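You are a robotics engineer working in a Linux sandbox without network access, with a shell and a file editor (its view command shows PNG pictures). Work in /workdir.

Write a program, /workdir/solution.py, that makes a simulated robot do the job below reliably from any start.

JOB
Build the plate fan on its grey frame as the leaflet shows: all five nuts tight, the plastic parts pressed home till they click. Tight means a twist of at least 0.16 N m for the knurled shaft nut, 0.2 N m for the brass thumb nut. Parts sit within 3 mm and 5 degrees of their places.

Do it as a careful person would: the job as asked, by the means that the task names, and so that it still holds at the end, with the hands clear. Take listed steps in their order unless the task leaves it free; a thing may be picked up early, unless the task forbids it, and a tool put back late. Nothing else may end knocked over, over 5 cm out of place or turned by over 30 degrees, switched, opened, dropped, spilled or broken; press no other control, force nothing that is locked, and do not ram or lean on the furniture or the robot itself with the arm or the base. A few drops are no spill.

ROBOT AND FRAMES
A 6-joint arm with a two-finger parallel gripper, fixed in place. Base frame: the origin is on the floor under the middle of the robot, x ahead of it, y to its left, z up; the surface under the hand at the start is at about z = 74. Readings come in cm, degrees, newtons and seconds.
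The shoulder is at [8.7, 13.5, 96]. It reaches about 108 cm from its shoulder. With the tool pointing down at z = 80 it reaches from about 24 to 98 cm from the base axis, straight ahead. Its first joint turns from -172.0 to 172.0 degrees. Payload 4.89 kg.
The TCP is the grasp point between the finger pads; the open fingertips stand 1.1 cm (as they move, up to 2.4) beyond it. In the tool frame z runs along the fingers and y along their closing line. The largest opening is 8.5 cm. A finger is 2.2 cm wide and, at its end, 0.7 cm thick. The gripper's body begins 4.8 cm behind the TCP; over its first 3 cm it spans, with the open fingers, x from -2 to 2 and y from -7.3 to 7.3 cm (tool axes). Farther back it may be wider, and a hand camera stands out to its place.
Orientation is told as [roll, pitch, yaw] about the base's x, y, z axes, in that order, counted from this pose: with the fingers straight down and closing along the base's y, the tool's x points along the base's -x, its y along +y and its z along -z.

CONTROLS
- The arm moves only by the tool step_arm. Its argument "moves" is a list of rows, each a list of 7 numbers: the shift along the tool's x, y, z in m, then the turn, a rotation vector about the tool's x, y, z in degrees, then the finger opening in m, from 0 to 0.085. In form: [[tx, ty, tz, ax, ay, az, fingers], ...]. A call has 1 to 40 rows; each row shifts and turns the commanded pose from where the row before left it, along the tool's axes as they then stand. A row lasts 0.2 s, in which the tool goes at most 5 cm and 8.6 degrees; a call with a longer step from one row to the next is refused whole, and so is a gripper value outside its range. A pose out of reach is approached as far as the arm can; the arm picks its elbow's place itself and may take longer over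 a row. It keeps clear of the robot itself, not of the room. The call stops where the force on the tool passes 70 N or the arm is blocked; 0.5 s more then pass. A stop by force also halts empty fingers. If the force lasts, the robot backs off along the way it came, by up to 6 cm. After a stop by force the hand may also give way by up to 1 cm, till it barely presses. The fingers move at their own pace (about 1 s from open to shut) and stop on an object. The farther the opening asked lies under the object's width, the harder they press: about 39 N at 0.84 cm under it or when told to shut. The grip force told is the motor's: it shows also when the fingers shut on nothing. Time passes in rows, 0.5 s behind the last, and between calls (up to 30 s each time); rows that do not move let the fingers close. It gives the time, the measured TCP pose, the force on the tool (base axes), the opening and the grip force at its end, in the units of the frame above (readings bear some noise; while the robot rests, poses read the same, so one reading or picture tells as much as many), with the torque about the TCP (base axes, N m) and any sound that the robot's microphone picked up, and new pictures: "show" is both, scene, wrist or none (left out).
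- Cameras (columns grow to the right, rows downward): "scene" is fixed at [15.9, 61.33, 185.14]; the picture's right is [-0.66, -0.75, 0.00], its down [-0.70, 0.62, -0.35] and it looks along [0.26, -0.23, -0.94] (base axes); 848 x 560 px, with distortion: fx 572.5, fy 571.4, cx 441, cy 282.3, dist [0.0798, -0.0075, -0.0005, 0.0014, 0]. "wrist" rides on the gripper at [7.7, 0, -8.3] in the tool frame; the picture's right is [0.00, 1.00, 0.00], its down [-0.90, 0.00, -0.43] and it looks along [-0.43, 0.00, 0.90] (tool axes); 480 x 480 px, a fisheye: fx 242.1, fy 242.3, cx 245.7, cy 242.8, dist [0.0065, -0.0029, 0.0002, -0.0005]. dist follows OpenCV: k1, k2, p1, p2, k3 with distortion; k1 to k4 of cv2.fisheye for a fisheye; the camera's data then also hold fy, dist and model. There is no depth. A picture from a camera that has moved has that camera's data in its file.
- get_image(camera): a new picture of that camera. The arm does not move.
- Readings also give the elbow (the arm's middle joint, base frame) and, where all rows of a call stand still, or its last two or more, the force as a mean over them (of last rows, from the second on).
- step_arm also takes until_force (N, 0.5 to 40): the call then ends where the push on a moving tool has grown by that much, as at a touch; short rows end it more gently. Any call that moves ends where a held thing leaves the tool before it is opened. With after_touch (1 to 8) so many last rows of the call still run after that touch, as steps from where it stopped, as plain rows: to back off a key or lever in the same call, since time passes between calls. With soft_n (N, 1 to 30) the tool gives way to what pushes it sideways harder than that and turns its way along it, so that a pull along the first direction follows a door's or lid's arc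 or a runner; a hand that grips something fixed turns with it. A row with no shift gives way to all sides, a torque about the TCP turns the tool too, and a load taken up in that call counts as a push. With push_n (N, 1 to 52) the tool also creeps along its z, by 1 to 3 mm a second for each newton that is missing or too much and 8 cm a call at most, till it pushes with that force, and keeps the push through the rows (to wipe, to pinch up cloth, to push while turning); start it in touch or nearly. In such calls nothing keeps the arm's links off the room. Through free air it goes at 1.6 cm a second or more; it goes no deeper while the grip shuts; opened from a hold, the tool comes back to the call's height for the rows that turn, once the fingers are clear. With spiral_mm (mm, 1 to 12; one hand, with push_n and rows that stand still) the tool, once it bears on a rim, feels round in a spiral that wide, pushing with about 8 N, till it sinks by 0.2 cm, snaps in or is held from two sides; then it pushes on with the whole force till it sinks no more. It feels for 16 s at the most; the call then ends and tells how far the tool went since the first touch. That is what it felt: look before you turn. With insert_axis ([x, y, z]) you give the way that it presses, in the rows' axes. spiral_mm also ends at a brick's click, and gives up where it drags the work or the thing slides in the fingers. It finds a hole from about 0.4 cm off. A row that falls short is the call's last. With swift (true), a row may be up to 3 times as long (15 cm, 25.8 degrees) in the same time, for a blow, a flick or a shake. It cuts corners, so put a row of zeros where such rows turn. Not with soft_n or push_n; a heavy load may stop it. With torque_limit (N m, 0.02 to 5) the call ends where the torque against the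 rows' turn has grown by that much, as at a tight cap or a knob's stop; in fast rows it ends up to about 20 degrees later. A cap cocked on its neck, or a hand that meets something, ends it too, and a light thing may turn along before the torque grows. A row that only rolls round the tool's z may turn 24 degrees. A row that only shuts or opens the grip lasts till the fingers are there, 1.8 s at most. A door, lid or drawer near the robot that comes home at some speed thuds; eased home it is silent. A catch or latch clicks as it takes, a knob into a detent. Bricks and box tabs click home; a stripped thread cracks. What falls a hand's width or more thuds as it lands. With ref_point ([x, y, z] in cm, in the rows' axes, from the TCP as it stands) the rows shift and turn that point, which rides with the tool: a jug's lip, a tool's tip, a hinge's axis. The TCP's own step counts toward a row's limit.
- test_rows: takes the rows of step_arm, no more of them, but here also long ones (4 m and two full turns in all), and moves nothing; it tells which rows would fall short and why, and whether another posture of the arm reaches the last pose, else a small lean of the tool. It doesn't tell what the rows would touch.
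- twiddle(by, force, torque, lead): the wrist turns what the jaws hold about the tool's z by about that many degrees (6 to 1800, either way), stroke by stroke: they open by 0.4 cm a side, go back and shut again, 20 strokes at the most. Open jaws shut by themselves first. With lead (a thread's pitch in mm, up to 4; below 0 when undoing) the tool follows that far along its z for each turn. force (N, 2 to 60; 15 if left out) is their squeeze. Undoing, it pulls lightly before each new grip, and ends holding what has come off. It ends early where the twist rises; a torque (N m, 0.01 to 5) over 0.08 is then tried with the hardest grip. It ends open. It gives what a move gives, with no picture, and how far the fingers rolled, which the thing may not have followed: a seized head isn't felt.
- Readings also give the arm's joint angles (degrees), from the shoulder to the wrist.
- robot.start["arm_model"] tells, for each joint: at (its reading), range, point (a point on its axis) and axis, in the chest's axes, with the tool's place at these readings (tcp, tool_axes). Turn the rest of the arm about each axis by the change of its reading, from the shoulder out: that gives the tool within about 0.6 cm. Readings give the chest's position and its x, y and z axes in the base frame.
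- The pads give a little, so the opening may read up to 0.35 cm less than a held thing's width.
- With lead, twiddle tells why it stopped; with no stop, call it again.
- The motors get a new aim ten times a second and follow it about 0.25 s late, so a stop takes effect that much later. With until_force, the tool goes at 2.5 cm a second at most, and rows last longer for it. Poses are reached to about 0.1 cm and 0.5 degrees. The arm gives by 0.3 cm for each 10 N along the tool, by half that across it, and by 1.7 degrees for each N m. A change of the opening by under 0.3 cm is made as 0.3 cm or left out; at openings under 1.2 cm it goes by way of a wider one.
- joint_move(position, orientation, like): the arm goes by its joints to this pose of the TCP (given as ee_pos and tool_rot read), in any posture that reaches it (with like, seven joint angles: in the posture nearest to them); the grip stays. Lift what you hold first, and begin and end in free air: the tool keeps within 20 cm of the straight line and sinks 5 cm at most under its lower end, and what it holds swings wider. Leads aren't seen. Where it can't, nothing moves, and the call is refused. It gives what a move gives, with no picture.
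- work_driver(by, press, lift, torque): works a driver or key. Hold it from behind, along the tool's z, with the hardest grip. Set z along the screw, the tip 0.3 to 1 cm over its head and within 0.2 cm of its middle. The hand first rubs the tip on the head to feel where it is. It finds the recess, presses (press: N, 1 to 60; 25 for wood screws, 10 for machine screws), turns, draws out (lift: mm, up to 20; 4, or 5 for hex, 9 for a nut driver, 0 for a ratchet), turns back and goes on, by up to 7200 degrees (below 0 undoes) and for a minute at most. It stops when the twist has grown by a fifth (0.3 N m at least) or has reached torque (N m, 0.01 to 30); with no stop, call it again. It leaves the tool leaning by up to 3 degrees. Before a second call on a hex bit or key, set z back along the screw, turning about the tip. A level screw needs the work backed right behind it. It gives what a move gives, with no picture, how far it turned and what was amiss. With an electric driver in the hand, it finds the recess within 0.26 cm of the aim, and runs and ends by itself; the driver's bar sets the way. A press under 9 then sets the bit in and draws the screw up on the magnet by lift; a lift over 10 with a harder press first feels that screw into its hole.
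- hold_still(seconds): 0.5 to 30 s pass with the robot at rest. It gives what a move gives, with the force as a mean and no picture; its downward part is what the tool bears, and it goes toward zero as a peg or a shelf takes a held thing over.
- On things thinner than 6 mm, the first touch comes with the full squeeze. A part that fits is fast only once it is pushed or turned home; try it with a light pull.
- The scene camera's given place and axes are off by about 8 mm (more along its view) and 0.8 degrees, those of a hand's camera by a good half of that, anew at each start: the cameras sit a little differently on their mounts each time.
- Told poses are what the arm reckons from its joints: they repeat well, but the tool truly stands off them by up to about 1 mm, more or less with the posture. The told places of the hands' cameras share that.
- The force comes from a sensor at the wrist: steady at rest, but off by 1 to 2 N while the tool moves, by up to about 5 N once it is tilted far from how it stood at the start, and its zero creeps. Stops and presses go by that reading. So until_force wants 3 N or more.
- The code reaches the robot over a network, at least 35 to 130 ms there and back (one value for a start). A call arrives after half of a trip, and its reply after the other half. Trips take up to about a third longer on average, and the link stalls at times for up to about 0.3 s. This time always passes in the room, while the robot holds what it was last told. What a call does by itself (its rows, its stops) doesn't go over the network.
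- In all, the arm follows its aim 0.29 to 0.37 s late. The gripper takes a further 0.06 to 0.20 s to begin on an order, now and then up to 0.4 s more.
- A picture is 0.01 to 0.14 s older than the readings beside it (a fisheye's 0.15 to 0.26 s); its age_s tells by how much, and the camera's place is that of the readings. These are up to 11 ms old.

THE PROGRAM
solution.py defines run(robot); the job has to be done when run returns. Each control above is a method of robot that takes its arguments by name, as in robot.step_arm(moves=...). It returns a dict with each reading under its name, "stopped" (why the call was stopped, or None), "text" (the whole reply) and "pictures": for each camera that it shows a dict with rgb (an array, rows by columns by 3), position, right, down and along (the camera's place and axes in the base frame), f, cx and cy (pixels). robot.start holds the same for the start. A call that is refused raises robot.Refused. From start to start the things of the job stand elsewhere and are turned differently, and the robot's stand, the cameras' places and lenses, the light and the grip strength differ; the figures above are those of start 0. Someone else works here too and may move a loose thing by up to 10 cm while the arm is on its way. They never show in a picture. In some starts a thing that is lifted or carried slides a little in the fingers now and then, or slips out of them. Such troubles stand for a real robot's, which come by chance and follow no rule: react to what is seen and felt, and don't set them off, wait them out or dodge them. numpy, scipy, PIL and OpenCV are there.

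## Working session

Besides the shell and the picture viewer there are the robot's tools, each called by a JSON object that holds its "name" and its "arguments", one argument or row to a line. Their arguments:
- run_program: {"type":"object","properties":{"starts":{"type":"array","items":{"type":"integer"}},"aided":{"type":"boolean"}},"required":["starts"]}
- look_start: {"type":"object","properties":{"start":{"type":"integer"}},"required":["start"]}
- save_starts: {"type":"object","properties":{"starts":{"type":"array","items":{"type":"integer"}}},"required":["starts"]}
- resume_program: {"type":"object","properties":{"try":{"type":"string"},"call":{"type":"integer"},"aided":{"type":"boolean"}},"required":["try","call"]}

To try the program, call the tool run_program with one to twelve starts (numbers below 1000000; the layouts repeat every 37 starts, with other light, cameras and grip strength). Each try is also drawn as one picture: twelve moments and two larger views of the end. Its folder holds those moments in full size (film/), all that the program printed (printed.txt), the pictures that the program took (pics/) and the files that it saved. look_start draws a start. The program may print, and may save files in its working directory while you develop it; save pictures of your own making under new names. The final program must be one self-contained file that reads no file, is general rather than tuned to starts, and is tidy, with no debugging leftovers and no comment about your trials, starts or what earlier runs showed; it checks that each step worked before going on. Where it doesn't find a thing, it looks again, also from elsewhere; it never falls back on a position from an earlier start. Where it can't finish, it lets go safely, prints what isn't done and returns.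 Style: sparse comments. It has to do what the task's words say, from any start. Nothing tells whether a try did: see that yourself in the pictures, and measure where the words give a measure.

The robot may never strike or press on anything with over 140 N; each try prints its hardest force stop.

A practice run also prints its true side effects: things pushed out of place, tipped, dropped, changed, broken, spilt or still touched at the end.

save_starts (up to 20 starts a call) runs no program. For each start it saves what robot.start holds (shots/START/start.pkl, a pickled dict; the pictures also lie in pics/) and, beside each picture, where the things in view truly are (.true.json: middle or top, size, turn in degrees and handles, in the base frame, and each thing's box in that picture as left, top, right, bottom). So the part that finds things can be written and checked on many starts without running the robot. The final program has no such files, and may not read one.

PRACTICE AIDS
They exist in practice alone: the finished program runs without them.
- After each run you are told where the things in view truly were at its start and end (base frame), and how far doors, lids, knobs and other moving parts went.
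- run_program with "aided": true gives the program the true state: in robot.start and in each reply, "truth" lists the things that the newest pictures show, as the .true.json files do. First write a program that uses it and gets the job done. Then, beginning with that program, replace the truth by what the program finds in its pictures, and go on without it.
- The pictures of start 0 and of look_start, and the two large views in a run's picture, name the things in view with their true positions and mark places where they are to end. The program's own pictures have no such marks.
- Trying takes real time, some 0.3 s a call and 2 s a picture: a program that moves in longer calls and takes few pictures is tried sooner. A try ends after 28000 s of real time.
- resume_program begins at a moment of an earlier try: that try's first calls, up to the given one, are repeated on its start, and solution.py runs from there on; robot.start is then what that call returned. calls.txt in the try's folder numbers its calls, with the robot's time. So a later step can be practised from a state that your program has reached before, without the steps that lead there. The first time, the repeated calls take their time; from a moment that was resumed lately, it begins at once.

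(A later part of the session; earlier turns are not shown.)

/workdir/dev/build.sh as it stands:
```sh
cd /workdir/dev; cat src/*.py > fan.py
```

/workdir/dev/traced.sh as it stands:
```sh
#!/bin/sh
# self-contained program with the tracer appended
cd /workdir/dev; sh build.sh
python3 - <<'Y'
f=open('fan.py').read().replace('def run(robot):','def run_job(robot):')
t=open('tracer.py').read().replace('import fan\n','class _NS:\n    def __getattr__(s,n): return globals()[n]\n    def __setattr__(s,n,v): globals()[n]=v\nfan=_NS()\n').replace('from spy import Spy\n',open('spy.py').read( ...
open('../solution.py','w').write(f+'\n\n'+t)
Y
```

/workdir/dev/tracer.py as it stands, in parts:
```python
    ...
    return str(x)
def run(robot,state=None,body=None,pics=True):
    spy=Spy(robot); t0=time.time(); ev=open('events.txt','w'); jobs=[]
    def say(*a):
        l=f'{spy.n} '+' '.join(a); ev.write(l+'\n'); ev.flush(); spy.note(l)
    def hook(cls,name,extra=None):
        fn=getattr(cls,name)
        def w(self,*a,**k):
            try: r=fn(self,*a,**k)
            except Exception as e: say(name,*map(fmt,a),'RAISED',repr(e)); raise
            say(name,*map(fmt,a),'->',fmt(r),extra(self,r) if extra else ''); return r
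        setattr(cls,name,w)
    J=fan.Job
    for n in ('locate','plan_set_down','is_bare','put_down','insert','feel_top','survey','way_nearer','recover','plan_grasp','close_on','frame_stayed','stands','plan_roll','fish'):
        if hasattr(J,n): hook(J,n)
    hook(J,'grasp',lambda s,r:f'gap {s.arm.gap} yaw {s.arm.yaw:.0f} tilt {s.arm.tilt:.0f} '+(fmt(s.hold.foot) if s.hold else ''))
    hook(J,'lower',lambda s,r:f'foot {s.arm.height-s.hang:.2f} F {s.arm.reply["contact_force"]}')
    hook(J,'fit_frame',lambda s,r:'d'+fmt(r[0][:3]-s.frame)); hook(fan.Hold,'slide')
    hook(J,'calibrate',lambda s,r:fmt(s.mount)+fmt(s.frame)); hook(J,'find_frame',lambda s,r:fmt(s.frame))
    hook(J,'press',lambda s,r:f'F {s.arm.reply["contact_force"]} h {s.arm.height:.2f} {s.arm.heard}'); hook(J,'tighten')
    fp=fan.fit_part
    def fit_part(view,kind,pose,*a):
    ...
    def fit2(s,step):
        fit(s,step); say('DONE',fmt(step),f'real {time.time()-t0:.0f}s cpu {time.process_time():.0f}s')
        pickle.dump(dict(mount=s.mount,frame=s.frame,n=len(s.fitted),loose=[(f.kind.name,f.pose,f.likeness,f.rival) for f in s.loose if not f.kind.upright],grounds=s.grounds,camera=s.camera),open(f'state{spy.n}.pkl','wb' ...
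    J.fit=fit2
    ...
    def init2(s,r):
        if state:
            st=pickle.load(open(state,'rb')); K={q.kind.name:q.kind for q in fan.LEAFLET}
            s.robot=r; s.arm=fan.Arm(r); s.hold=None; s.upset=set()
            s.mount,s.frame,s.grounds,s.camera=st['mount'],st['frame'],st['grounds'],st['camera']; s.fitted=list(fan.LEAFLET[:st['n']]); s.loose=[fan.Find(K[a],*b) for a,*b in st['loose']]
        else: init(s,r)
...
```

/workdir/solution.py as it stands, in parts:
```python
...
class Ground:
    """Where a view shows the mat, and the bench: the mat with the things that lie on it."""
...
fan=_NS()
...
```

{"name": "run_program", "arguments": {
  "starts": [12,13,14,15,16,17,18,19,20,21,22,23]
}}

```text
start 12: the program ran to its end; ended at 199 s after 71 calls; force stops 0; side effects: none; picture: runs/025_start12/film.png
truly, at the start (base frame, cm): plate fan frame middle [66.0, 48.9, 79.5], turned -90.0 degrees; small stator middle [49.5, 11.7, 75.2], turned -124.0 degrees; sealed bearing middle [47.3, 64.9, 74.5], turned -65.0 degrees; sealed bearing middle [45.9, 41.7, 74.5], turned 112.0 degrees; brass spacer middle [80.5, 48.2, 74.6], turned 110.0 degrees; small rotor middle [58.2, 24.8, 76.9], turned -91.0 degrees; guard sleeve middle [46.1, 73.2, 75.8], turned -3.0 degrees; guard sleeve middle [51.3, 90.4, 75.8], turned 119.0 degrees; guard sleeve middle [50.1, 85.6, 75.8], turned -155.0 degrees; guard sleeve middle [54.5, 84.5, 75.8], turned -88.0 degrees; small wire guard middle [66.6, 74.2, 76.5], turned -88.0 degrees; knurled shaft nut middle [51.2, 19.7, 74.8], turned -127.0 degrees; blue impeller middle [73.1, 25.4, 75.6], turned -79.0 degrees; white nose cap middle [59.0, 10.0, 75.0], turned 160.0 degrees; terminal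 block middle [45.2, 29.1, 75.1], turned 11.0 degrees; small capacitor middle [50.7, 52.8, 75.3], turned 173.0 degrees
truly, at the end (base frame, cm): plate fan frame middle [66.0, 48.9, 79.5], turned -90.0 degrees; small stator middle [66.0, 52.0, 75.8], turned 26.0 degrees; sealed bearing middle [47.3, 64.9, 74.5], turned -65.0 degrees; sealed bearing middle [45.9, 41.7, 74.5], turned 112.0 degrees; brass spacer middle [80.5, 48.2, 74.6], turned 110.0 degrees; small rotor middle [58.2, 24.8, 76.9], turned -91.0 degrees; guard sleeve middle [46.1, 73.2, 75.8], turned -3.0 degrees; guard sleeve middle [51.3, 90.4, 75.8], turned 119.0 degrees; guard sleeve middle [50.1, 85.6, 75.8], turned -155.0 degrees; guard sleeve middle [54.5, 84.5, 75.8], turned -88.0 degrees; small wire guard middle [66.6, 74.2, 76.5], turned -88.0 degrees; knurled shaft nut middle [51.2, 19.7, 74.8], turned -127.0 degrees; blue impeller middle [73.1, 25.4, 75.6], turned -79.0 degrees; white nose cap middle [59.0, 10.0, 75.0], turned 160.0 degrees; terminal block middle [45.2, 29.1, 75.1], turned 11.0 degrees; small capacitor middle [50.7, 52.8, 75.3], turned 173.0 degrees
Stopped: Can't pickle <class '<run_path>.Ground'>: import of module '<run_path>' failed. Not fitted: bearing, spacer, bearing, rotor, shaft nut, impeller, nose cap, terminal block, capacitor, cover, sleeve, sleeve, sleeve, sleeve, guard, thumb nut, thumb nut, thumb nut, thumb nut.
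real 344s

start 13: the program ran to its end; ended at 204 s after 78 calls; force stops 0; side effects: none; picture: runs/025_start13/film.png
truly, at the start (base frame, cm): plate fan frame middle [62.6, 29.8, 79.5], turned -89.0 degrees; small stator middle [43.6, -3.8, 75.2], turned -60.0 degrees; sealed bearing middle [76.8, 28.1, 74.5], turned 15.0 degrees; sealed bearing middle [45.8, 28.7, 74.5], turned -96.0 degrees; brass spacer middle [47.8, 66.5, 74.6], turned -40.0 degrees; small rotor middle [52.7, -9.5, 76.9], turned -100.0 degrees; guard sleeve middle [38.6, 57.4, 75.8], turned 1.0 degrees; guard sleeve middle [50.8, 47.1, 75.8], turned 140.0 degrees; guard sleeve middle [55.3, 69.7, 75.8], turned -74.0 degrees; guard sleeve middle [49.7, 57.7, 75.8], turned 179.0 degrees; small wire guard middle [65.2, 54.6, 76.5], turned -92.0 degrees; knurled shaft nut middle [47.4, 5.6, 74.8], turned -67.0 degrees; blue impeller middle [61.9, 7.3, 75.6], turned -85.0 degrees; white nose cap middle [62.7, -6.8, 75.0], turned 130.0 degrees; terminal block middle [40.8, 28.2, 75.1], turned -128.0 degrees; small capacitor middle [43.3, 20.4, 75.3], turned 122.0 degrees
truly, at the end (base frame, cm): plate fan frame middle [62.6, 29.8, 79.5], turned -89.0 degrees; small stator middle [62.6, 32.9, 75.8], turned 70.0 degrees; sealed bearing middle [76.8, 28.1, 74.5], turned 15.0 degrees; sealed bearing middle [45.8, 28.7, 74.5], turned -96.0 degrees; brass spacer middle [47.8, 66.5, 74.6], turned -40.0 degrees; small rotor middle [52.7, -9.5, 76.9], turned -100.0 degrees; guard sleeve middle [38.6, 57.4, 75.8], turned 1.0 degrees; guard sleeve middle [50.8, 47.1, 75.8], turned 140.0 degrees; guard sleeve middle [55.3, 69.7, 75.8], turned -74.0 degrees; guard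 sleeve middle [49.7, 57.7, 75.8], turned 179.0 degrees; small wire guard middle [65.2, 54.6, 76.5], turned -92.0 degrees; knurled shaft nut middle [47.4, 5.6, 74.8], turned -67.0 degrees; blue impeller middle [61.9, 7.3, 75.6], turned -85.0 degrees; white nose cap middle [62.7, -6.8, 75.0], turned 130.0 degrees; terminal block middle [40.8, 28.2, 75.1], turned -128.0 degrees; small capacitor middle [43.3, 20.4, 75.3], turned 122.0 degrees
Stopped: Can't pickle <class '<run_path>.Ground'>: import of module '<run_path>' failed. Not fitted: bearing, spacer, bearing, rotor, shaft nut, impeller, nose cap, terminal block, capacitor, cover, sleeve, sleeve, sleeve, sleeve, guard, thumb nut, thumb nut, thumb nut, thumb nut.
real 350s

start 14: the program ran to its end; ended at 205 s after 74 calls; force stops 0; side effects: none; picture: runs/025_start14/film.png
truly, at the start (base frame, cm): plate fan frame middle [64.3, -47.8, 79.5], turned -134.0 degrees; small stator middle [51.5, -24.8, 75.2], turned 110.0 degrees; sealed bearing middle [48.2, -40.0, 74.5], turned 37.0 degrees; sealed bearing middle [40.0, -47.7, 74.5], turned -61.0 degrees; brass spacer middle [67.6, -10.1, 74.6], turned 115.0 degrees; small rotor middle [34.3, -55.1, 76.9], turned 174.0 degrees; guard sleeve middle [77.4, -5.4, 75.8], turned -148.0 degrees; guard sleeve middle [83.4, -4.8, 75.8], turned -111.0 degrees; guard sleeve middle [93.4, -1.0, 75.8], turned -30.0 degrees; guard sleeve middle [65.6, -26.9, 75.8], turned -173.0 degrees; small wire guard middle [85.6, -22.2, 76.5], turned 133.0 degrees; knurled shaft nut middle [44.3, -43.3, 74.8], turned -65.0 degrees; blue impeller middle [49.8, -67.0, 75.6], turned -133.0 degrees; white nose cap middle [36.0, -72.1, 75.0], turned 136.0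 degrees; terminal block middle [41.1, -59.4, 75.1], turned -105.0 degrees; small capacitor middle [78.8, -37.4, 75.3], turned 24.0 degrees
truly, at the end (base frame, cm): plate fan frame middle [64.3, -47.8, 79.5], turned -134.0 degrees; small stator middle [66.5, -45.6, 75.8], turned 106.0 degrees; sealed bearing middle [48.2, -40.0, 74.5], turned 37.0 degrees; sealed bearing middle [40.0, -47.7, 74.5], turned -61.0 degrees; brass spacer middle [67.6, -10.1, 74.6], turned 115.0 degrees; small rotor middle [34.3, -55.1, 76.9], turned 174.0 degrees; guard sleeve middle [77.4, -5.4, 75.8], turned -148.0 degrees; guard sleeve middle [83.4, -4.8, 75.8], turned -111.0 degrees; guard sleeve middle [93.4, -1.0, 75.8], turned -30.0 degrees; guard sleeve middle [65.6, -26.9, 75.8], turned -173.0 degrees; small wire guard middle [85.6, -22.2, 76.5], turned 133.0 degrees; knurled shaft nut middle [44.3, -43.3, 74.8], turned -65.0 degrees; blue impeller middle [49.8, -67.0, 75.6], turned -133.0 degrees; white nose cap middle [36.0, -72.1, 75.0], turned 136.0 degrees; terminal block middle [41.1, -59.4, 75.1], turned -105.0 degrees; small capacitor middle [78.8, -37.4, 75.3], turned 24.0 degrees
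Stopped: Can't pickle <class '<run_path>.Ground'>: import of module '<run_path>' failed. Not fitted: bearing, spacer, bearing, rotor, shaft nut, impeller, nose cap, terminal block, capacitor, cover, sleeve, sleeve, sleeve, sleeve, guard, thumb nut, thumb nut, thumb nut, thumb nut.
real 366s

start 15: the program ran to its end; ended at 213 s after 81 calls; force stops 0; side effects: none; picture: runs/025_start15/film.png
truly, at the start (base frame, cm): plate fan frame middle [54.5, 39.8, 79.5], turned -90.0 degrees; small stator middle [37.8, 14.6, 75.2], turned -155.0 degrees; sealed bearing middle [37.0, 53.7, 74.5], turned 69.0 degrees; sealed bearing middle [35.1, 23.6, 74.5], turned -43.0 degrees; brass spacer middle [38.5, 63.8, 74.6], turned -128.0 degrees; small rotor middle [44.3, 4.0, 76.9], turned -66.0 degrees; guard sleeve middle [37.8, 47.8, 75.8], turned -163.0 degrees; guard sleeve middle [39.4, 68.9, 75.8], turned -6.0 degrees; guard sleeve middle [39.6, 74.0, 75.8], turned -175.0 degrees; guard sleeve middle [44.9, 66.0, 75.8], turned -78.0 degrees; small wire guard middle [59.1, 68.5, 76.5], turned -73.0 degrees; knurled shaft nut middle [39.7, 32.4, 74.8], turned 91.0 degrees; blue impeller middle [64.5, 12.1, 75.6], turned -94.0 degrees; white nose cap middle [60.9, -10.1, 75.0], turned -158.0 degrees; terminal block middle [45.2, 15.6, 75.1], turned 127.0 degrees; small capacitor middle [46.2, 90.4, 75.3], turned -40.0 degrees
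truly, at the end (base frame, cm): plate fan frame middle [54.5, 39.8, 79.5], turned -90.0 degrees; small stator middle [54.6, 42.9, 75.8], turned 5.0 degrees; sealed bearing middle [37.0, 53.7, 74.5], turned 69.0 degrees; sealed bearing middle [35.1, 23.6, 74.5], turned -43.0 degrees; brass spacer middle [38.5, 63.8, 74.6], turned -128.0 degrees; small rotor middle [44.3, 4.0, 76.9], turned -66.0 degrees; guard sleeve middle [37.8, 47.8, 75.8], turned -163.0 degrees; guard sleeve middle [39.4, 68.9, 75.8], turned -6.0 degrees; guard sleeve middle [39.6, 74.0, 75.8], turned -175.0 degrees; guard sleeve middle [44.9, 66.0, 75.8], turned -78.0 degrees; small wire guard middle [59.1, 68.5, 76.5], turned -73.0 degrees; knurled shaft nut middle [39.7, 32.4, 74.8], turned 91.0 degrees; blue impeller middle [64.5, 12.1, 75.6], turned -94.0 degrees; white nose cap middle [60.9, -10.1, 75.0], turned -158.0 degrees; terminal block middle [45.2, 15.6, 75.1], turned 127.0 degrees; small capacitor middle [46.2, 90.4, 75.3], turned -40.0 degrees
Stopped: Can't pickle <class '<run_path>.Ground'>: import of module '<run_path>' failed. Not fitted: bearing, spacer, bearing, rotor, shaft nut, impeller, nose cap, terminal block, capacitor, cover, sleeve, sleeve, sleeve, sleeve, guard, thumb nut, thumb nut, thumb nut, thumb nut.
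real 356s

start 16: the program ran to its end; ended at 224 s after 86 calls; force stops 0; side effects: none; picture: runs/025_start16/film.png
truly, at the start (base frame, cm): plate fan frame middle [55.2, 33.7, 79.5], turned -91.0 degrees; small stator middle [47.5, 6.9, 75.2], turned 88.0 degrees; sealed bearing middle [46.6, 57.5, 74.5], turned -66.0 degrees; sealed bearing middle [44.6, 14.9, 74.5], turned 169.0 degrees; brass spacer middle [32.4, 44.2, 74.6], turned -170.0 degrees; small rotor middle [38.9, -4.3, 76.9], turned -86.0 degrees; guard sleeve middle [68.7, 44.3, 75.8], turned -49.0 degrees; guard sleeve middle [39.0, 23.7, 75.8], turned -19.0 degrees; guard sleeve middle [36.2, 67.0, 75.8], turned 45.0 degrees; guard sleeve middle [50.9, 65.2, 75.8], turned 86.0 degrees; small wire guard middle [66.9, 59.7, 76.5], turned 7.0 degrees; knurled shaft nut middle [39.5, 17.2, 74.8], turned 67.0 degrees; blue impeller middle [59.8, 7.6, 75.6], turned -93.0 degrees; white nose cap middle [74.3, -13.0, 75.0], turned -34.0 degrees; terminal block middle [71.6, 17.8, 75.1], turned -158.0 degrees; small capacitor middle [45.3, 66.9, 75.3], turned 70.0 degrees
truly, at the end (base frame, cm): plate fan frame middle [55.2, 33.7, 79.5], turned -91.0 degrees; small stator middle [55.2, 36.8, 75.8], turned 97.0 degrees; sealed bearing middle [46.6, 57.5, 74.5], turned -66.0 degrees; sealed bearing middle [44.6, 14.9, 74.5], turned 169.0 degrees; brass spacer middle [32.4, 44.2, 74.6], turned -170.0 degrees; small rotor middle [38.9, -4.3, 76.9], turned -86.0 degrees; guard sleeve middle [68.7, 44.3, 75.8], turned -49.0 degrees; guard sleeve middle [39.0, 23.7, 75.8], turned -19.0 degrees; guard sleeve middle [36.2, 67.0, 75.8], turned 45.0 degrees; guard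 sleeve middle [50.9, 65.2, 75.8], turned 86.0 degrees; small wire guard middle [66.9, 59.7, 76.5], turned 7.0 degrees; knurled shaft nut middle [39.5, 17.2, 74.8], turned 67.0 degrees; blue impeller middle [59.8, 7.6, 75.6], turned -93.0 degrees; white nose cap middle [74.3, -13.0, 75.0], turned -34.0 degrees; terminal block middle [71.6, 17.8, 75.1], turned -158.0 degrees; small capacitor middle [45.3, 66.9, 75.3], turned 70.0 degrees
Stopped: Can't pickle <class '<run_path>.Ground'>: import of module '<run_path>' failed. Not fitted: bearing, spacer, bearing, rotor, shaft nut, impeller, nose cap, terminal block, capacitor, cover, sleeve, sleeve, sleeve, sleeve, guard, thumb nut, thumb nut, thumb nut, thumb nut.
real 415s

start 17: the program ran to its end; ended at 220 s after 80 calls; force stops 0; side effects: none; picture: runs/025_start17/film.png
truly, at the start (base frame, cm): plate fan frame middle [56.1, 39.6, 79.5], turned -98.0 degrees; small stator middle [32.3, 16.2, 75.2], turned -3.0 degrees; sealed bearing middle [28.3, 40.2, 74.5], turned 6.0 degrees; sealed bearing middle [39.8, 28.1, 74.5], turned 144.0 degrees; brass spacer middle [41.0, 38.9, 74.6], turned -176.0 degrees; small rotor middle [36.5, -6.7, 76.9], turned -177.0 degrees; guard sleeve middle [39.6, 22.4, 75.8], turned 67.0 degrees; guard sleeve middle [37.6, 66.4, 75.8], turned 148.0 degrees; guard sleeve middle [47.2, 81.1, 75.8], turned 27.0 degrees; guard sleeve middle [32.6, 39.0, 75.8], turned -177.0 degrees; small wire guard middle [49.9, 66.0, 76.5], turned -85.0 degrees; knurled shaft nut middle [40.0, 44.7, 74.8], turned 152.0 degrees; blue impeller middle [52.8, 16.0, 75.6], turned -91.0 degrees; white nose cap middle [56.1, 3.6, 75.0], turned -71.0 degrees; terminal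 block middle [48.1, 0.4, 75.1], turned 10.0 degrees; small capacitor middle [42.0, 90.6, 75.3], turned 126.0 degrees
truly, at the end (base frame, cm): plate fan frame middle [56.1, 39.6, 79.5], turned -98.0 degrees; small stator middle [56.5, 42.7, 75.8], turned -180.0 degrees; sealed bearing middle [28.3, 40.2, 74.5], turned 6.0 degrees; sealed bearing middle [39.8, 28.1, 74.5], turned 144.0 degrees; brass spacer middle [41.0, 38.9, 74.6], turned -176.0 degrees; small rotor middle [36.5, -6.7, 76.9], turned -177.0 degrees; guard sleeve middle [39.6, 22.4, 75.8], turned 67.0 degrees; guard sleeve middle [37.6, 66.4, 75.8], turned 148.0 degrees; guard sleeve middle [47.2, 81.1, 75.8], turned 27.0 degrees; guard sleeve middle [32.6, 39.0, 75.8], turned -177.0 degrees; small wire guard middle [49.9, 66.0, 76.5], turned -85.0 degrees; knurled shaft nut middle [40.0, 44.7, 74.8], turned 152.0 degrees; blue impeller middle [52.8, 16.0, 75.6], turned -91.0 degrees; white nose cap middle [56.1, 3.6, 75.0], turned -71.0 degrees; terminal block middle [48.1, 0.4, 75.1], turned 10.0 degrees; small capacitor middle [42.0, 90.6, 75.3], turned 126.0 degrees
Stopped: Can't pickle <class '<run_path>.Ground'>: import of module '<run_path>' failed. Not fitted: bearing, spacer, bearing, rotor, shaft nut, impeller, nose cap, terminal block, capacitor, cover, sleeve, sleeve, sleeve, sleeve, guard, thumb nut, thumb nut, thumb nut, thumb nut.
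real 392s

start 18: the program ran to its end; ended at 218 s after 84 calls; force stops 0; side effects: none; picture: runs/025_start18/film.png
truly, at the start (base frame, cm): plate fan frame middle [55.2, 33.8, 79.5], turned -97.0 degrees; small stator middle [46.6, 3.7, 75.2], turned -4.0 degrees; sealed bearing middle [40.0, 41.5, 74.5], turned 123.0 degrees; sealed bearing middle [37.3, 14.6, 74.5], turned 84.0 degrees; brass spacer middle [72.0, 41.0, 74.6], turned 33.0 degrees; small rotor middle [36.5, 3.5, 76.9], turned -9.0 degrees; guard sleeve middle [35.2, 63.9, 75.8], turned 125.0 degrees; guard sleeve middle [41.3, 70.3, 75.8], turned 174.0 degrees; guard sleeve middle [68.9, 73.5, 75.8], turned -33.0 degrees; guard sleeve middle [43.0, 51.6, 75.8], turned 168.0 degrees; small wire guard middle [59.3, 60.8, 76.5], turned -88.0 degrees; knurled shaft nut middle [37.0, 33.0, 74.8], turned -108.0 degrees; blue impeller middle [61.4, 7.3, 75.6], turned -101.0 degrees; white nose cap middle [54.9, -9.6, 75.0], turned -73.0 degrees; terminal block middle [44.3, 11.1, 75.1], turned -51.0 degrees; small capacitor middle [35.8, 25.1, 75.3], turned 124.0 degrees
truly, at the end (base frame, cm): plate fan frame middle [55.2, 33.8, 79.5], turned -97.0 degrees; small stator middle [55.6, 36.9, 75.8], turned 19.0 degrees; sealed bearing middle [40.0, 41.5, 74.5], turned 123.0 degrees; sealed bearing middle [37.3, 14.6, 74.5], turned 84.0 degrees; brass spacer middle [72.0, 41.0, 74.6], turned 33.0 degrees; small rotor middle [36.5, 3.5, 76.9], turned -9.0 degrees; guard sleeve middle [35.2, 63.9, 75.8], turned 125.0 degrees; guard sleeve middle [41.3, 70.3, 75.8], turned 174.0 degrees; guard sleeve middle [68.9, 73.5, 75.8], turned -33.0 degrees; guard sleeve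 middle [43.0, 51.6, 75.8], turned 168.0 degrees; small wire guard middle [59.3, 60.8, 76.5], turned -88.0 degrees; knurled shaft nut middle [37.0, 33.0, 74.8], turned -108.0 degrees; blue impeller middle [61.4, 7.3, 75.6], turned -101.0 degrees; white nose cap middle [54.9, -9.6, 75.0], turned -73.0 degrees; terminal block middle [44.3, 11.1, 75.1], turned -51.0 degrees; small capacitor middle [35.8, 25.1, 75.3], turned 124.0 degrees
Stopped: Can't pickle <class '<run_path>.Ground'>: import of module '<run_path>' failed. Not fitted: bearing, spacer, bearing, rotor, shaft nut, impeller, nose cap, terminal block, capacitor, cover, sleeve, sleeve, sleeve, sleeve, guard, thumb nut, thumb nut, thumb nut, thumb nut.
real 422s

start 19: the program ran to its end; ended at 220 s after 81 calls; force stops 0; side effects: none; picture: runs/025_start19/film.png
truly, at the start (base frame, cm): plate fan frame middle [53.9, 50.8, 79.5], turned -94.0 degrees; small stator middle [51.1, -1.2, 75.2], turned 148.0 degrees; sealed bearing middle [35.3, 94.1, 74.5], turned 112.0 degrees; sealed bearing middle [37.5, 71.8, 74.5], turned 18.0 degrees; brass spacer middle [73.2, 50.1, 74.6], turned 66.0 degrees; small rotor middle [47.2, 19.2, 76.9], turned -91.0 degrees; guard sleeve middle [33.7, 44.2, 75.8], turned -149.0 degrees; guard sleeve middle [64.3, 87.3, 75.8], turned -86.0 degrees; guard sleeve middle [39.1, 65.0, 75.8], turned -101.0 degrees; guard sleeve middle [44.9, 70.6, 75.8], turned -75.0 degrees; small wire guard middle [58.5, 75.0, 76.5], turned -90.0 degrees; knurled shaft nut middle [37.1, 18.7, 74.8], turned 28.0 degrees; blue impeller middle [65.7, 24.7, 75.6], turned -91.0 degrees; white nose cap middle [44.4, 30.6, 75.0], turned -172.0 degrees; terminal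 block middle [54.7, 8.2, 75.1], turned -157.0 degrees; small capacitor middle [51.3, 90.5, 75.3], turned 17.0 degrees
truly, at the end (base frame, cm): plate fan frame middle [53.9, 50.8, 79.5], turned -94.0 degrees; small stator middle [54.1, 53.9, 75.8], turned 164.0 degrees; sealed bearing middle [35.3, 94.1, 74.5], turned 112.0 degrees; sealed bearing middle [37.5, 71.8, 74.5], turned 18.0 degrees; brass spacer middle [73.2, 50.1, 74.6], turned 66.0 degrees; small rotor middle [47.2, 19.2, 76.9], turned -91.0 degrees; guard sleeve middle [33.7, 44.2, 75.8], turned -149.0 degrees; guard sleeve middle [64.3, 87.3, 75.8], turned -86.0 degrees; guard sleeve middle [39.1, 65.0, 75.8], turned -101.0 degrees; guard sleeve middle [44.9, 70.6, 75.8], turned -75.0 degrees; small wire guard middle [58.5, 75.0, 76.5], turned -90.0 degrees; knurled shaft nut middle [37.1, 18.7, 74.8], turned 28.0 degrees; blue impeller middle [65.7, 24.7, 75.6], turned -91.0 degrees; white nose cap middle [44.4, 30.6, 75.0], turned -172.0 degrees; terminal block middle [54.7, 8.2, 75.1], turned -157.0 degrees; small capacitor middle [51.3, 90.5, 75.3], turned 17.0 degrees
Stopped: Can't pickle <class '<run_path>.Ground'>: import of module '<run_path>' failed. Not fitted: bearing, spacer, bearing, rotor, shaft nut, impeller, nose cap, terminal block, capacitor, cover, sleeve, sleeve, sleeve, sleeve, guard, thumb nut, thumb nut, thumb nut, thumb nut.
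real 380s

start 20: the program ran to its end; ended at 230 s after 86 calls; force stops 0; side effects: none; picture: runs/025_start20/film.png
truly, at the start (base frame, cm): plate fan frame middle [55.6, 40.4, 79.5], turned -96.0 degrees; small stator middle [48.5, 19.6, 75.2], turned 87.0 degrees; sealed bearing middle [42.6, 75.4, 74.5], turned -58.0 degrees; sealed bearing middle [73.1, 35.8, 74.5], turned 36.0 degrees; brass spacer middle [38.8, 30.4, 74.6], turned 104.0 degrees; small rotor middle [56.6, -6.2, 76.9], turned 140.0 degrees; guard sleeve middle [40.0, 45.7, 75.8], turned 59.0 degrees; guard sleeve middle [52.4, 87.7, 75.8], turned 67.0 degrees; guard sleeve middle [41.7, 54.8, 75.8], turned -116.0 degrees; guard sleeve middle [58.9, 71.6, 75.8], turned -59.0 degrees; small wire guard middle [75.1, 66.9, 76.5], turned 92.0 degrees; knurled shaft nut middle [52.8, 8.6, 74.8], turned -149.0 degrees; blue impeller middle [65.0, 14.8, 75.6], turned -93.0 degrees; white nose cap middle [43.4, 7.2, 75.0], turned -133.0 degrees; terminal block middle [51.9, 2.3, 75.1], turned -62.0 degrees; small capacitor middle [39.9, 38.3, 75.3], turned -17.0 degrees
truly, at the end (base frame, cm): plate fan frame middle [55.6, 40.4, 79.5], turned -96.0 degrees; small stator middle [56.0, 43.5, 75.8], turned 111.0 degrees; sealed bearing middle [42.6, 75.4, 74.5], turned -58.0 degrees; sealed bearing middle [73.1, 35.8, 74.5], turned 36.0 degrees; brass spacer middle [38.8, 30.4, 74.6], turned 104.0 degrees; small rotor middle [56.6, -6.2, 76.9], turned 140.0 degrees; guard sleeve middle [40.0, 45.7, 75.8], turned 59.0 degrees; guard sleeve middle [52.4, 87.7, 75.8], turned 67.0 degrees; guard sleeve middle [41.7, 54.8, 75.8], turned -116.0 degrees; guard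 sleeve middle [58.9, 71.6, 75.8], turned -59.0 degrees; small wire guard middle [75.1, 66.9, 76.5], turned 92.0 degrees; knurled shaft nut middle [52.8, 8.6, 74.8], turned -149.0 degrees; blue impeller middle [65.0, 14.8, 75.6], turned -93.0 degrees; white nose cap middle [43.4, 7.2, 75.0], turned -133.0 degrees; terminal block middle [51.9, 2.3, 75.1], turned -62.0 degrees; small capacitor middle [39.9, 38.3, 75.3], turned -17.0 degrees
Stopped: Can't pickle <class '<run_path>.Ground'>: import of module '<run_path>' failed. Not fitted: bearing, spacer, bearing, rotor, shaft nut, impeller, nose cap, terminal block, capacitor, cover, sleeve, sleeve, sleeve, sleeve, guard, thumb nut, thumb nut, thumb nut, thumb nut.
real 419s

start 21: the program ran to its end; ended at 204 s after 77 calls; force stops 0; side effects: none; picture: runs/025_start21/film.png
truly, at the start (base frame, cm): plate fan frame middle [57.8, 40.9, 79.5], turned -171.0 degrees; small stator middle [35.5, 29.6, 75.2], turned -169.0 degrees; sealed bearing middle [48.0, 56.4, 74.5], turned -15.0 degrees; sealed bearing middle [33.7, 16.1, 74.5], turned 3.0 degrees; brass spacer middle [32.5, 43.6, 74.6], turned -71.0 degrees; small rotor middle [45.6, 21.8, 76.9], turned -12.0 degrees; guard sleeve middle [35.4, 58.1, 75.8], turned 99.0 degrees; guard sleeve middle [64.6, 58.9, 75.8], turned 42.0 degrees; guard sleeve middle [42.0, 60.1, 75.8], turned 91.0 degrees; guard sleeve middle [73.1, 58.8, 75.8], turned 68.0 degrees; small wire guard middle [63.3, 81.6, 76.5], turned -7.0 degrees; knurled shaft nut middle [43.7, 14.5, 74.8], turned -29.0 degrees; blue impeller middle [62.6, 18.6, 75.6], turned -91.0 degrees; white nose cap middle [43.2, 5.1, 75.0], turned 55.0 degrees; terminal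 block middle [50.3, 8.6, 75.1], turned 137.0 degrees; small capacitor middle [41.3, 64.8, 75.3], turned 89.0 degrees
truly, at the end (base frame, cm): plate fan frame middle [57.8, 40.9, 79.5], turned -171.0 degrees; small stator middle [60.9, 41.3, 75.8], turned 10.0 degrees; sealed bearing middle [48.0, 56.4, 74.5], turned -15.0 degrees; sealed bearing middle [33.7, 16.1, 74.5], turned 3.0 degrees; brass spacer middle [32.5, 43.6, 74.6], turned -71.0 degrees; small rotor middle [45.6, 21.8, 76.9], turned -12.0 degrees; guard sleeve middle [35.4, 58.1, 75.8], turned 99.0 degrees; guard sleeve middle [64.6, 58.9, 75.8], turned 42.0 degrees; guard sleeve middle [42.0, 60.1, 75.8], turned 91.0 degrees; guard sleeve middle [73.1, 58.8, 75.8], turned 68.0 degrees; small wire guard middle [63.3, 81.6, 76.5], turned -7.0 degrees; knurled shaft nut middle [43.7, 14.5, 74.8], turned -29.0 degrees; blue impeller middle [62.6, 18.6, 75.6], turned -91.0 degrees; white nose cap middle [43.2, 5.1, 75.0], turned 55.0 degrees; terminal block middle [50.3, 8.6, 75.1], turned 137.0 degrees; small capacitor middle [41.3, 64.8, 75.3], turned 89.0 degrees
Stopped: Can't pickle <class '<run_path>.Ground'>: import of module '<run_path>' failed. Not fitted: bearing, spacer, bearing, rotor, shaft nut, impeller, nose cap, terminal block, capacitor, cover, sleeve, sleeve, sleeve, sleeve, guard, thumb nut, thumb nut, thumb nut, thumb nut.
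real 341s

start 22: the program ran to its end; ended at 214 s after 80 calls; force stops 0; side effects: none; picture: runs/025_start22/film.png
truly, at the start (base frame, cm): plate fan frame middle [50.9, 34.0, 79.5], turned -92.0 degrees; small stator middle [32.8, 17.9, 75.2], turned -157.0 degrees; sealed bearing middle [33.6, 63.1, 74.5], turned -105.0 degrees; sealed bearing middle [34.9, 1.0, 74.5], turned -162.0 degrees; brass spacer middle [28.6, 55.0, 74.6], turned -99.0 degrees; small rotor middle [44.4, -5.1, 76.9], turned -179.0 degrees; guard sleeve middle [29.5, 35.1, 75.8], turned -73.0 degrees; guard sleeve middle [30.2, 75.3, 75.8], turned -77.0 degrees; guard sleeve middle [69.4, 47.4, 75.8], turned 130.0 degrees; guard sleeve middle [31.5, 80.7, 75.8], turned 175.0 degrees; small wire guard middle [55.3, 68.0, 76.5], turned -139.0 degrees; knurled shaft nut middle [41.0, 5.9, 74.8], turned -99.0 degrees; blue impeller middle [56.6, 11.0, 75.6], turned -85.0 degrees; white nose cap middle [40.6, -14.3, 75.0], turned 113.0 degrees; terminal block middle [29.0, 11.3, 75.1], turned -90.0 degrees; small capacitor middle [66.1, 33.5, 75.3], turned 166.0 degrees
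truly, at the end (base frame, cm): plate fan frame middle [50.9, 34.0, 79.5], turned -92.0 degrees; small stator middle [51.1, 37.1, 75.8], turned -9.0 degrees; sealed bearing middle [33.6, 63.1, 74.5], turned -105.0 degrees; sealed bearing middle [34.9, 1.0, 74.5], turned -162.0 degrees; brass spacer middle [28.6, 55.0, 74.6], turned -99.0 degrees; small rotor middle [44.4, -5.1, 76.9], turned -179.0 degrees; guard sleeve middle [29.5, 35.1, 75.8], turned -73.0 degrees; guard sleeve middle [30.2, 75.3, 75.8], turned -77.0 degrees; guard sleeve middle [69.4, 47.4, 75.8], turned 130.0 degrees; guard sleeve middle [31.5, 80.7, 75.8], turned 175.0 degrees; small wire guard middle [55.3, 68.0, 76.5], turned -139.0 degrees; knurled shaft nut middle [41.0, 5.9, 74.8], turned -99.0 degrees; blue impeller middle [56.6, 11.0, 75.6], turned -85.0 degrees; white nose cap middle [40.6, -14.3, 75.0], turned 113.0 degrees; terminal block middle [29.0, 11.3, 75.1], turned -90.0 degrees; small capacitor middle [66.1, 33.5, 75.3], turned 166.0 degrees
Stopped: Can't pickle <class '<run_path>.Ground'>: import of module '<run_path>' failed. Not fitted: bearing, spacer, bearing, rotor, shaft nut, impeller, nose cap, terminal block, capacitor, cover, sleeve, sleeve, sleeve, sleeve, guard, thumb nut, thumb nut, thumb nut, thumb nut.
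real 400s

start 23: the program ran to its end; ended at 213 s after 80 calls; force stops 0; side effects: none; picture: runs/025_start23/film.png
truly, at the start (base frame, cm): plate fan frame middle [52.8, 38.3, 79.5], turned -84.0 degrees; small stator middle [39.1, 15.1, 75.2], turned 23.0 degrees; sealed bearing middle [28.9, 32.0, 74.5], turned 172.0 degrees; sealed bearing middle [36.1, 51.7, 74.5], turned 167.0 degrees; brass spacer middle [32.8, 15.3, 74.6], turned 89.0 degrees; small rotor middle [36.3, 1.8, 76.9], turned -55.0 degrees; guard sleeve middle [52.4, 85.3, 75.8], turned -106.0 degrees; guard sleeve middle [37.8, 63.1, 75.8], turned -12.0 degrees; guard sleeve middle [32.3, 74.4, 75.8], turned 178.0 degrees; guard sleeve middle [29.2, 86.2, 75.8], turned -145.0 degrees; small wire guard middle [62.0, 70.5, 76.5], turned 177.0 degrees; knurled shaft nut middle [36.6, 31.0, 74.8], turned -82.0 degrees; blue impeller middle [54.1, 11.8, 75.6], turned -90.0 degrees; white nose cap middle [47.9, -0.7, 75.0], turned 89.0 degrees; terminal block middle [29.2, 25.7, 75.1], turned -49.0 degrees; small capacitor middle [32.2, 43.0, 75.3], turned 131.0 degrees
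truly, at the end (base frame, cm): plate fan frame middle [52.8, 38.3, 79.5], turned -84.0 degrees; small stator middle [52.5, 41.4, 75.8], turned 29.0 degrees; sealed bearing middle [28.9, 32.0, 74.5], turned 172.0 degrees; sealed bearing middle [36.1, 51.7, 74.5], turned 167.0 degrees; brass spacer middle [32.8, 15.3, 74.6], turned 89.0 degrees; small rotor middle [36.3, 1.8, 76.9], turned -55.0 degrees; guard sleeve middle [52.4, 85.3, 75.8], turned -106.0 degrees; guard sleeve middle [37.8, 63.1, 75.8], turned -12.0 degrees; guard sleeve middle [32.3, 74.4, 75.8], turned 178.0 degrees; guard sleeve middle [29.2, 86.2, 75.8], turned -145.0 degrees; small wire guard middle [62.0, 70.5, 76.5], turned 177.0 degrees; knurled shaft nut middle [36.6, 31.0, 74.8], turned -82.0 degrees; blue impeller middle [54.1, 11.8, 75.6], turned -90.0 degrees; white nose cap middle [47.9, -0.7, 75.0], turned 89.0 degrees; terminal block middle [29.2, 25.7, 75.1], turned -49.0 degrees; small capacitor middle [32.2, 43.0, 75.3], turned 131.0 degrees
Stopped: Can't pickle <class '<run_path>.Ground'>: import of module '<run_path>' failed. Not fitted: bearing, spacer, bearing, rotor, shaft nut, impeller, nose cap, terminal block, capacitor, cover, sleeve, sleeve, sleeve, sleeve, guard, thumb nut, thumb nut, thumb nut, thumb nut.
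real 375s
```

```bash
cd /workdir/dev; python3 - <<'X'
s=open('tracer.py').read()
s=s.replace("grounds=s.grounds,camera","grounds=[g.__dict__ for g in s.grounds],camera")
s=s.replace("st['grounds'],st['camera'];","[ground(g) for g in st['grounds']],st['camera'];")
s=s.replace("def run(robot,state","def ground(d):\n    if not isinstance(d,dict): return d\n    g=fan.Ground.__new__(fan.Ground); g.__dict__.update(d); return g\ndef run(robot,state")
s=s.replace("'plan_roll','fish')","'plan_roll','fish','take_out','slide_frame')")
open('tracer.py','w').write(s)
X
sh traced.sh; grep -n "pickle.dump" ../solution.py | cut -c1-260; ls ../runs/025_start12 | head -30; du -sh ../runs/022_start1*/ | head -3
```

```text
1583:        if pics: pickle.dump(dict(tag=tag,cam=v.picture,ee=s.arm.pos,rot=s.arm.rot,gap=s.arm.gap,mount=s.mount,frame=s.frame,n=len(s.fitted),truth=spy.last.get('truth')),open(f'p{spy.n:04d}_{tag}.pkl','wb'))
1591:            pickle.dump(dict(tag='slip',cam=o['pictures']['wrist'],ee=s.arm.pos,rot=s.arm.rot,gap=s.arm.gap,mount=s.mount,frame=s.frame,n=len(s.fitted),truth=o.get('truth')),open(f'p{spy.n:04d}_slip.pkl','wb'))
1598:        pickle.dump(dict(mount=s.mount,frame=s.frame,n=len(s.fitted),loose=[(f.kind.name,f.pose,f.likeness,f.rival) for f in s.loose if not f.kind.upright],grounds=[g.__dict__ for g in s.grounds],camera=s.camera),open(f'state{spy.n}.pkl','wb'))
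calls.txt
events.txt
film
film.png
log.txt
p0003_find_frame.pkl
p0005_calibrate.pkl
p0007_calibrate.pkl
p0009_calibrate.pkl
p0011_calibrate.pkl
p0013_calibrate.pkl
p0015_calibrate.pkl
p0017_measure_frame.pkl
p0019_frame_views.pkl
p0021_frame_views.pkl
p0023_frame_views.pkl
p0025_frame_views.pkl
p0027_frame_views.pkl
p0030_survey.pkl
p0032_survey.pkl
p0034_survey.pkl
p0036_survey.pkl
p0038_survey.pkl
p0040_survey.pkl
p0042_survey.pkl
p0044_locate.pkl
p0050_grasp.pkl
p0053_grasp.pkl
p0062_insert.pkl
pics
239M	../runs/022_start111/
242M	../runs/022_start112/
215M	../runs/022_start113/
```

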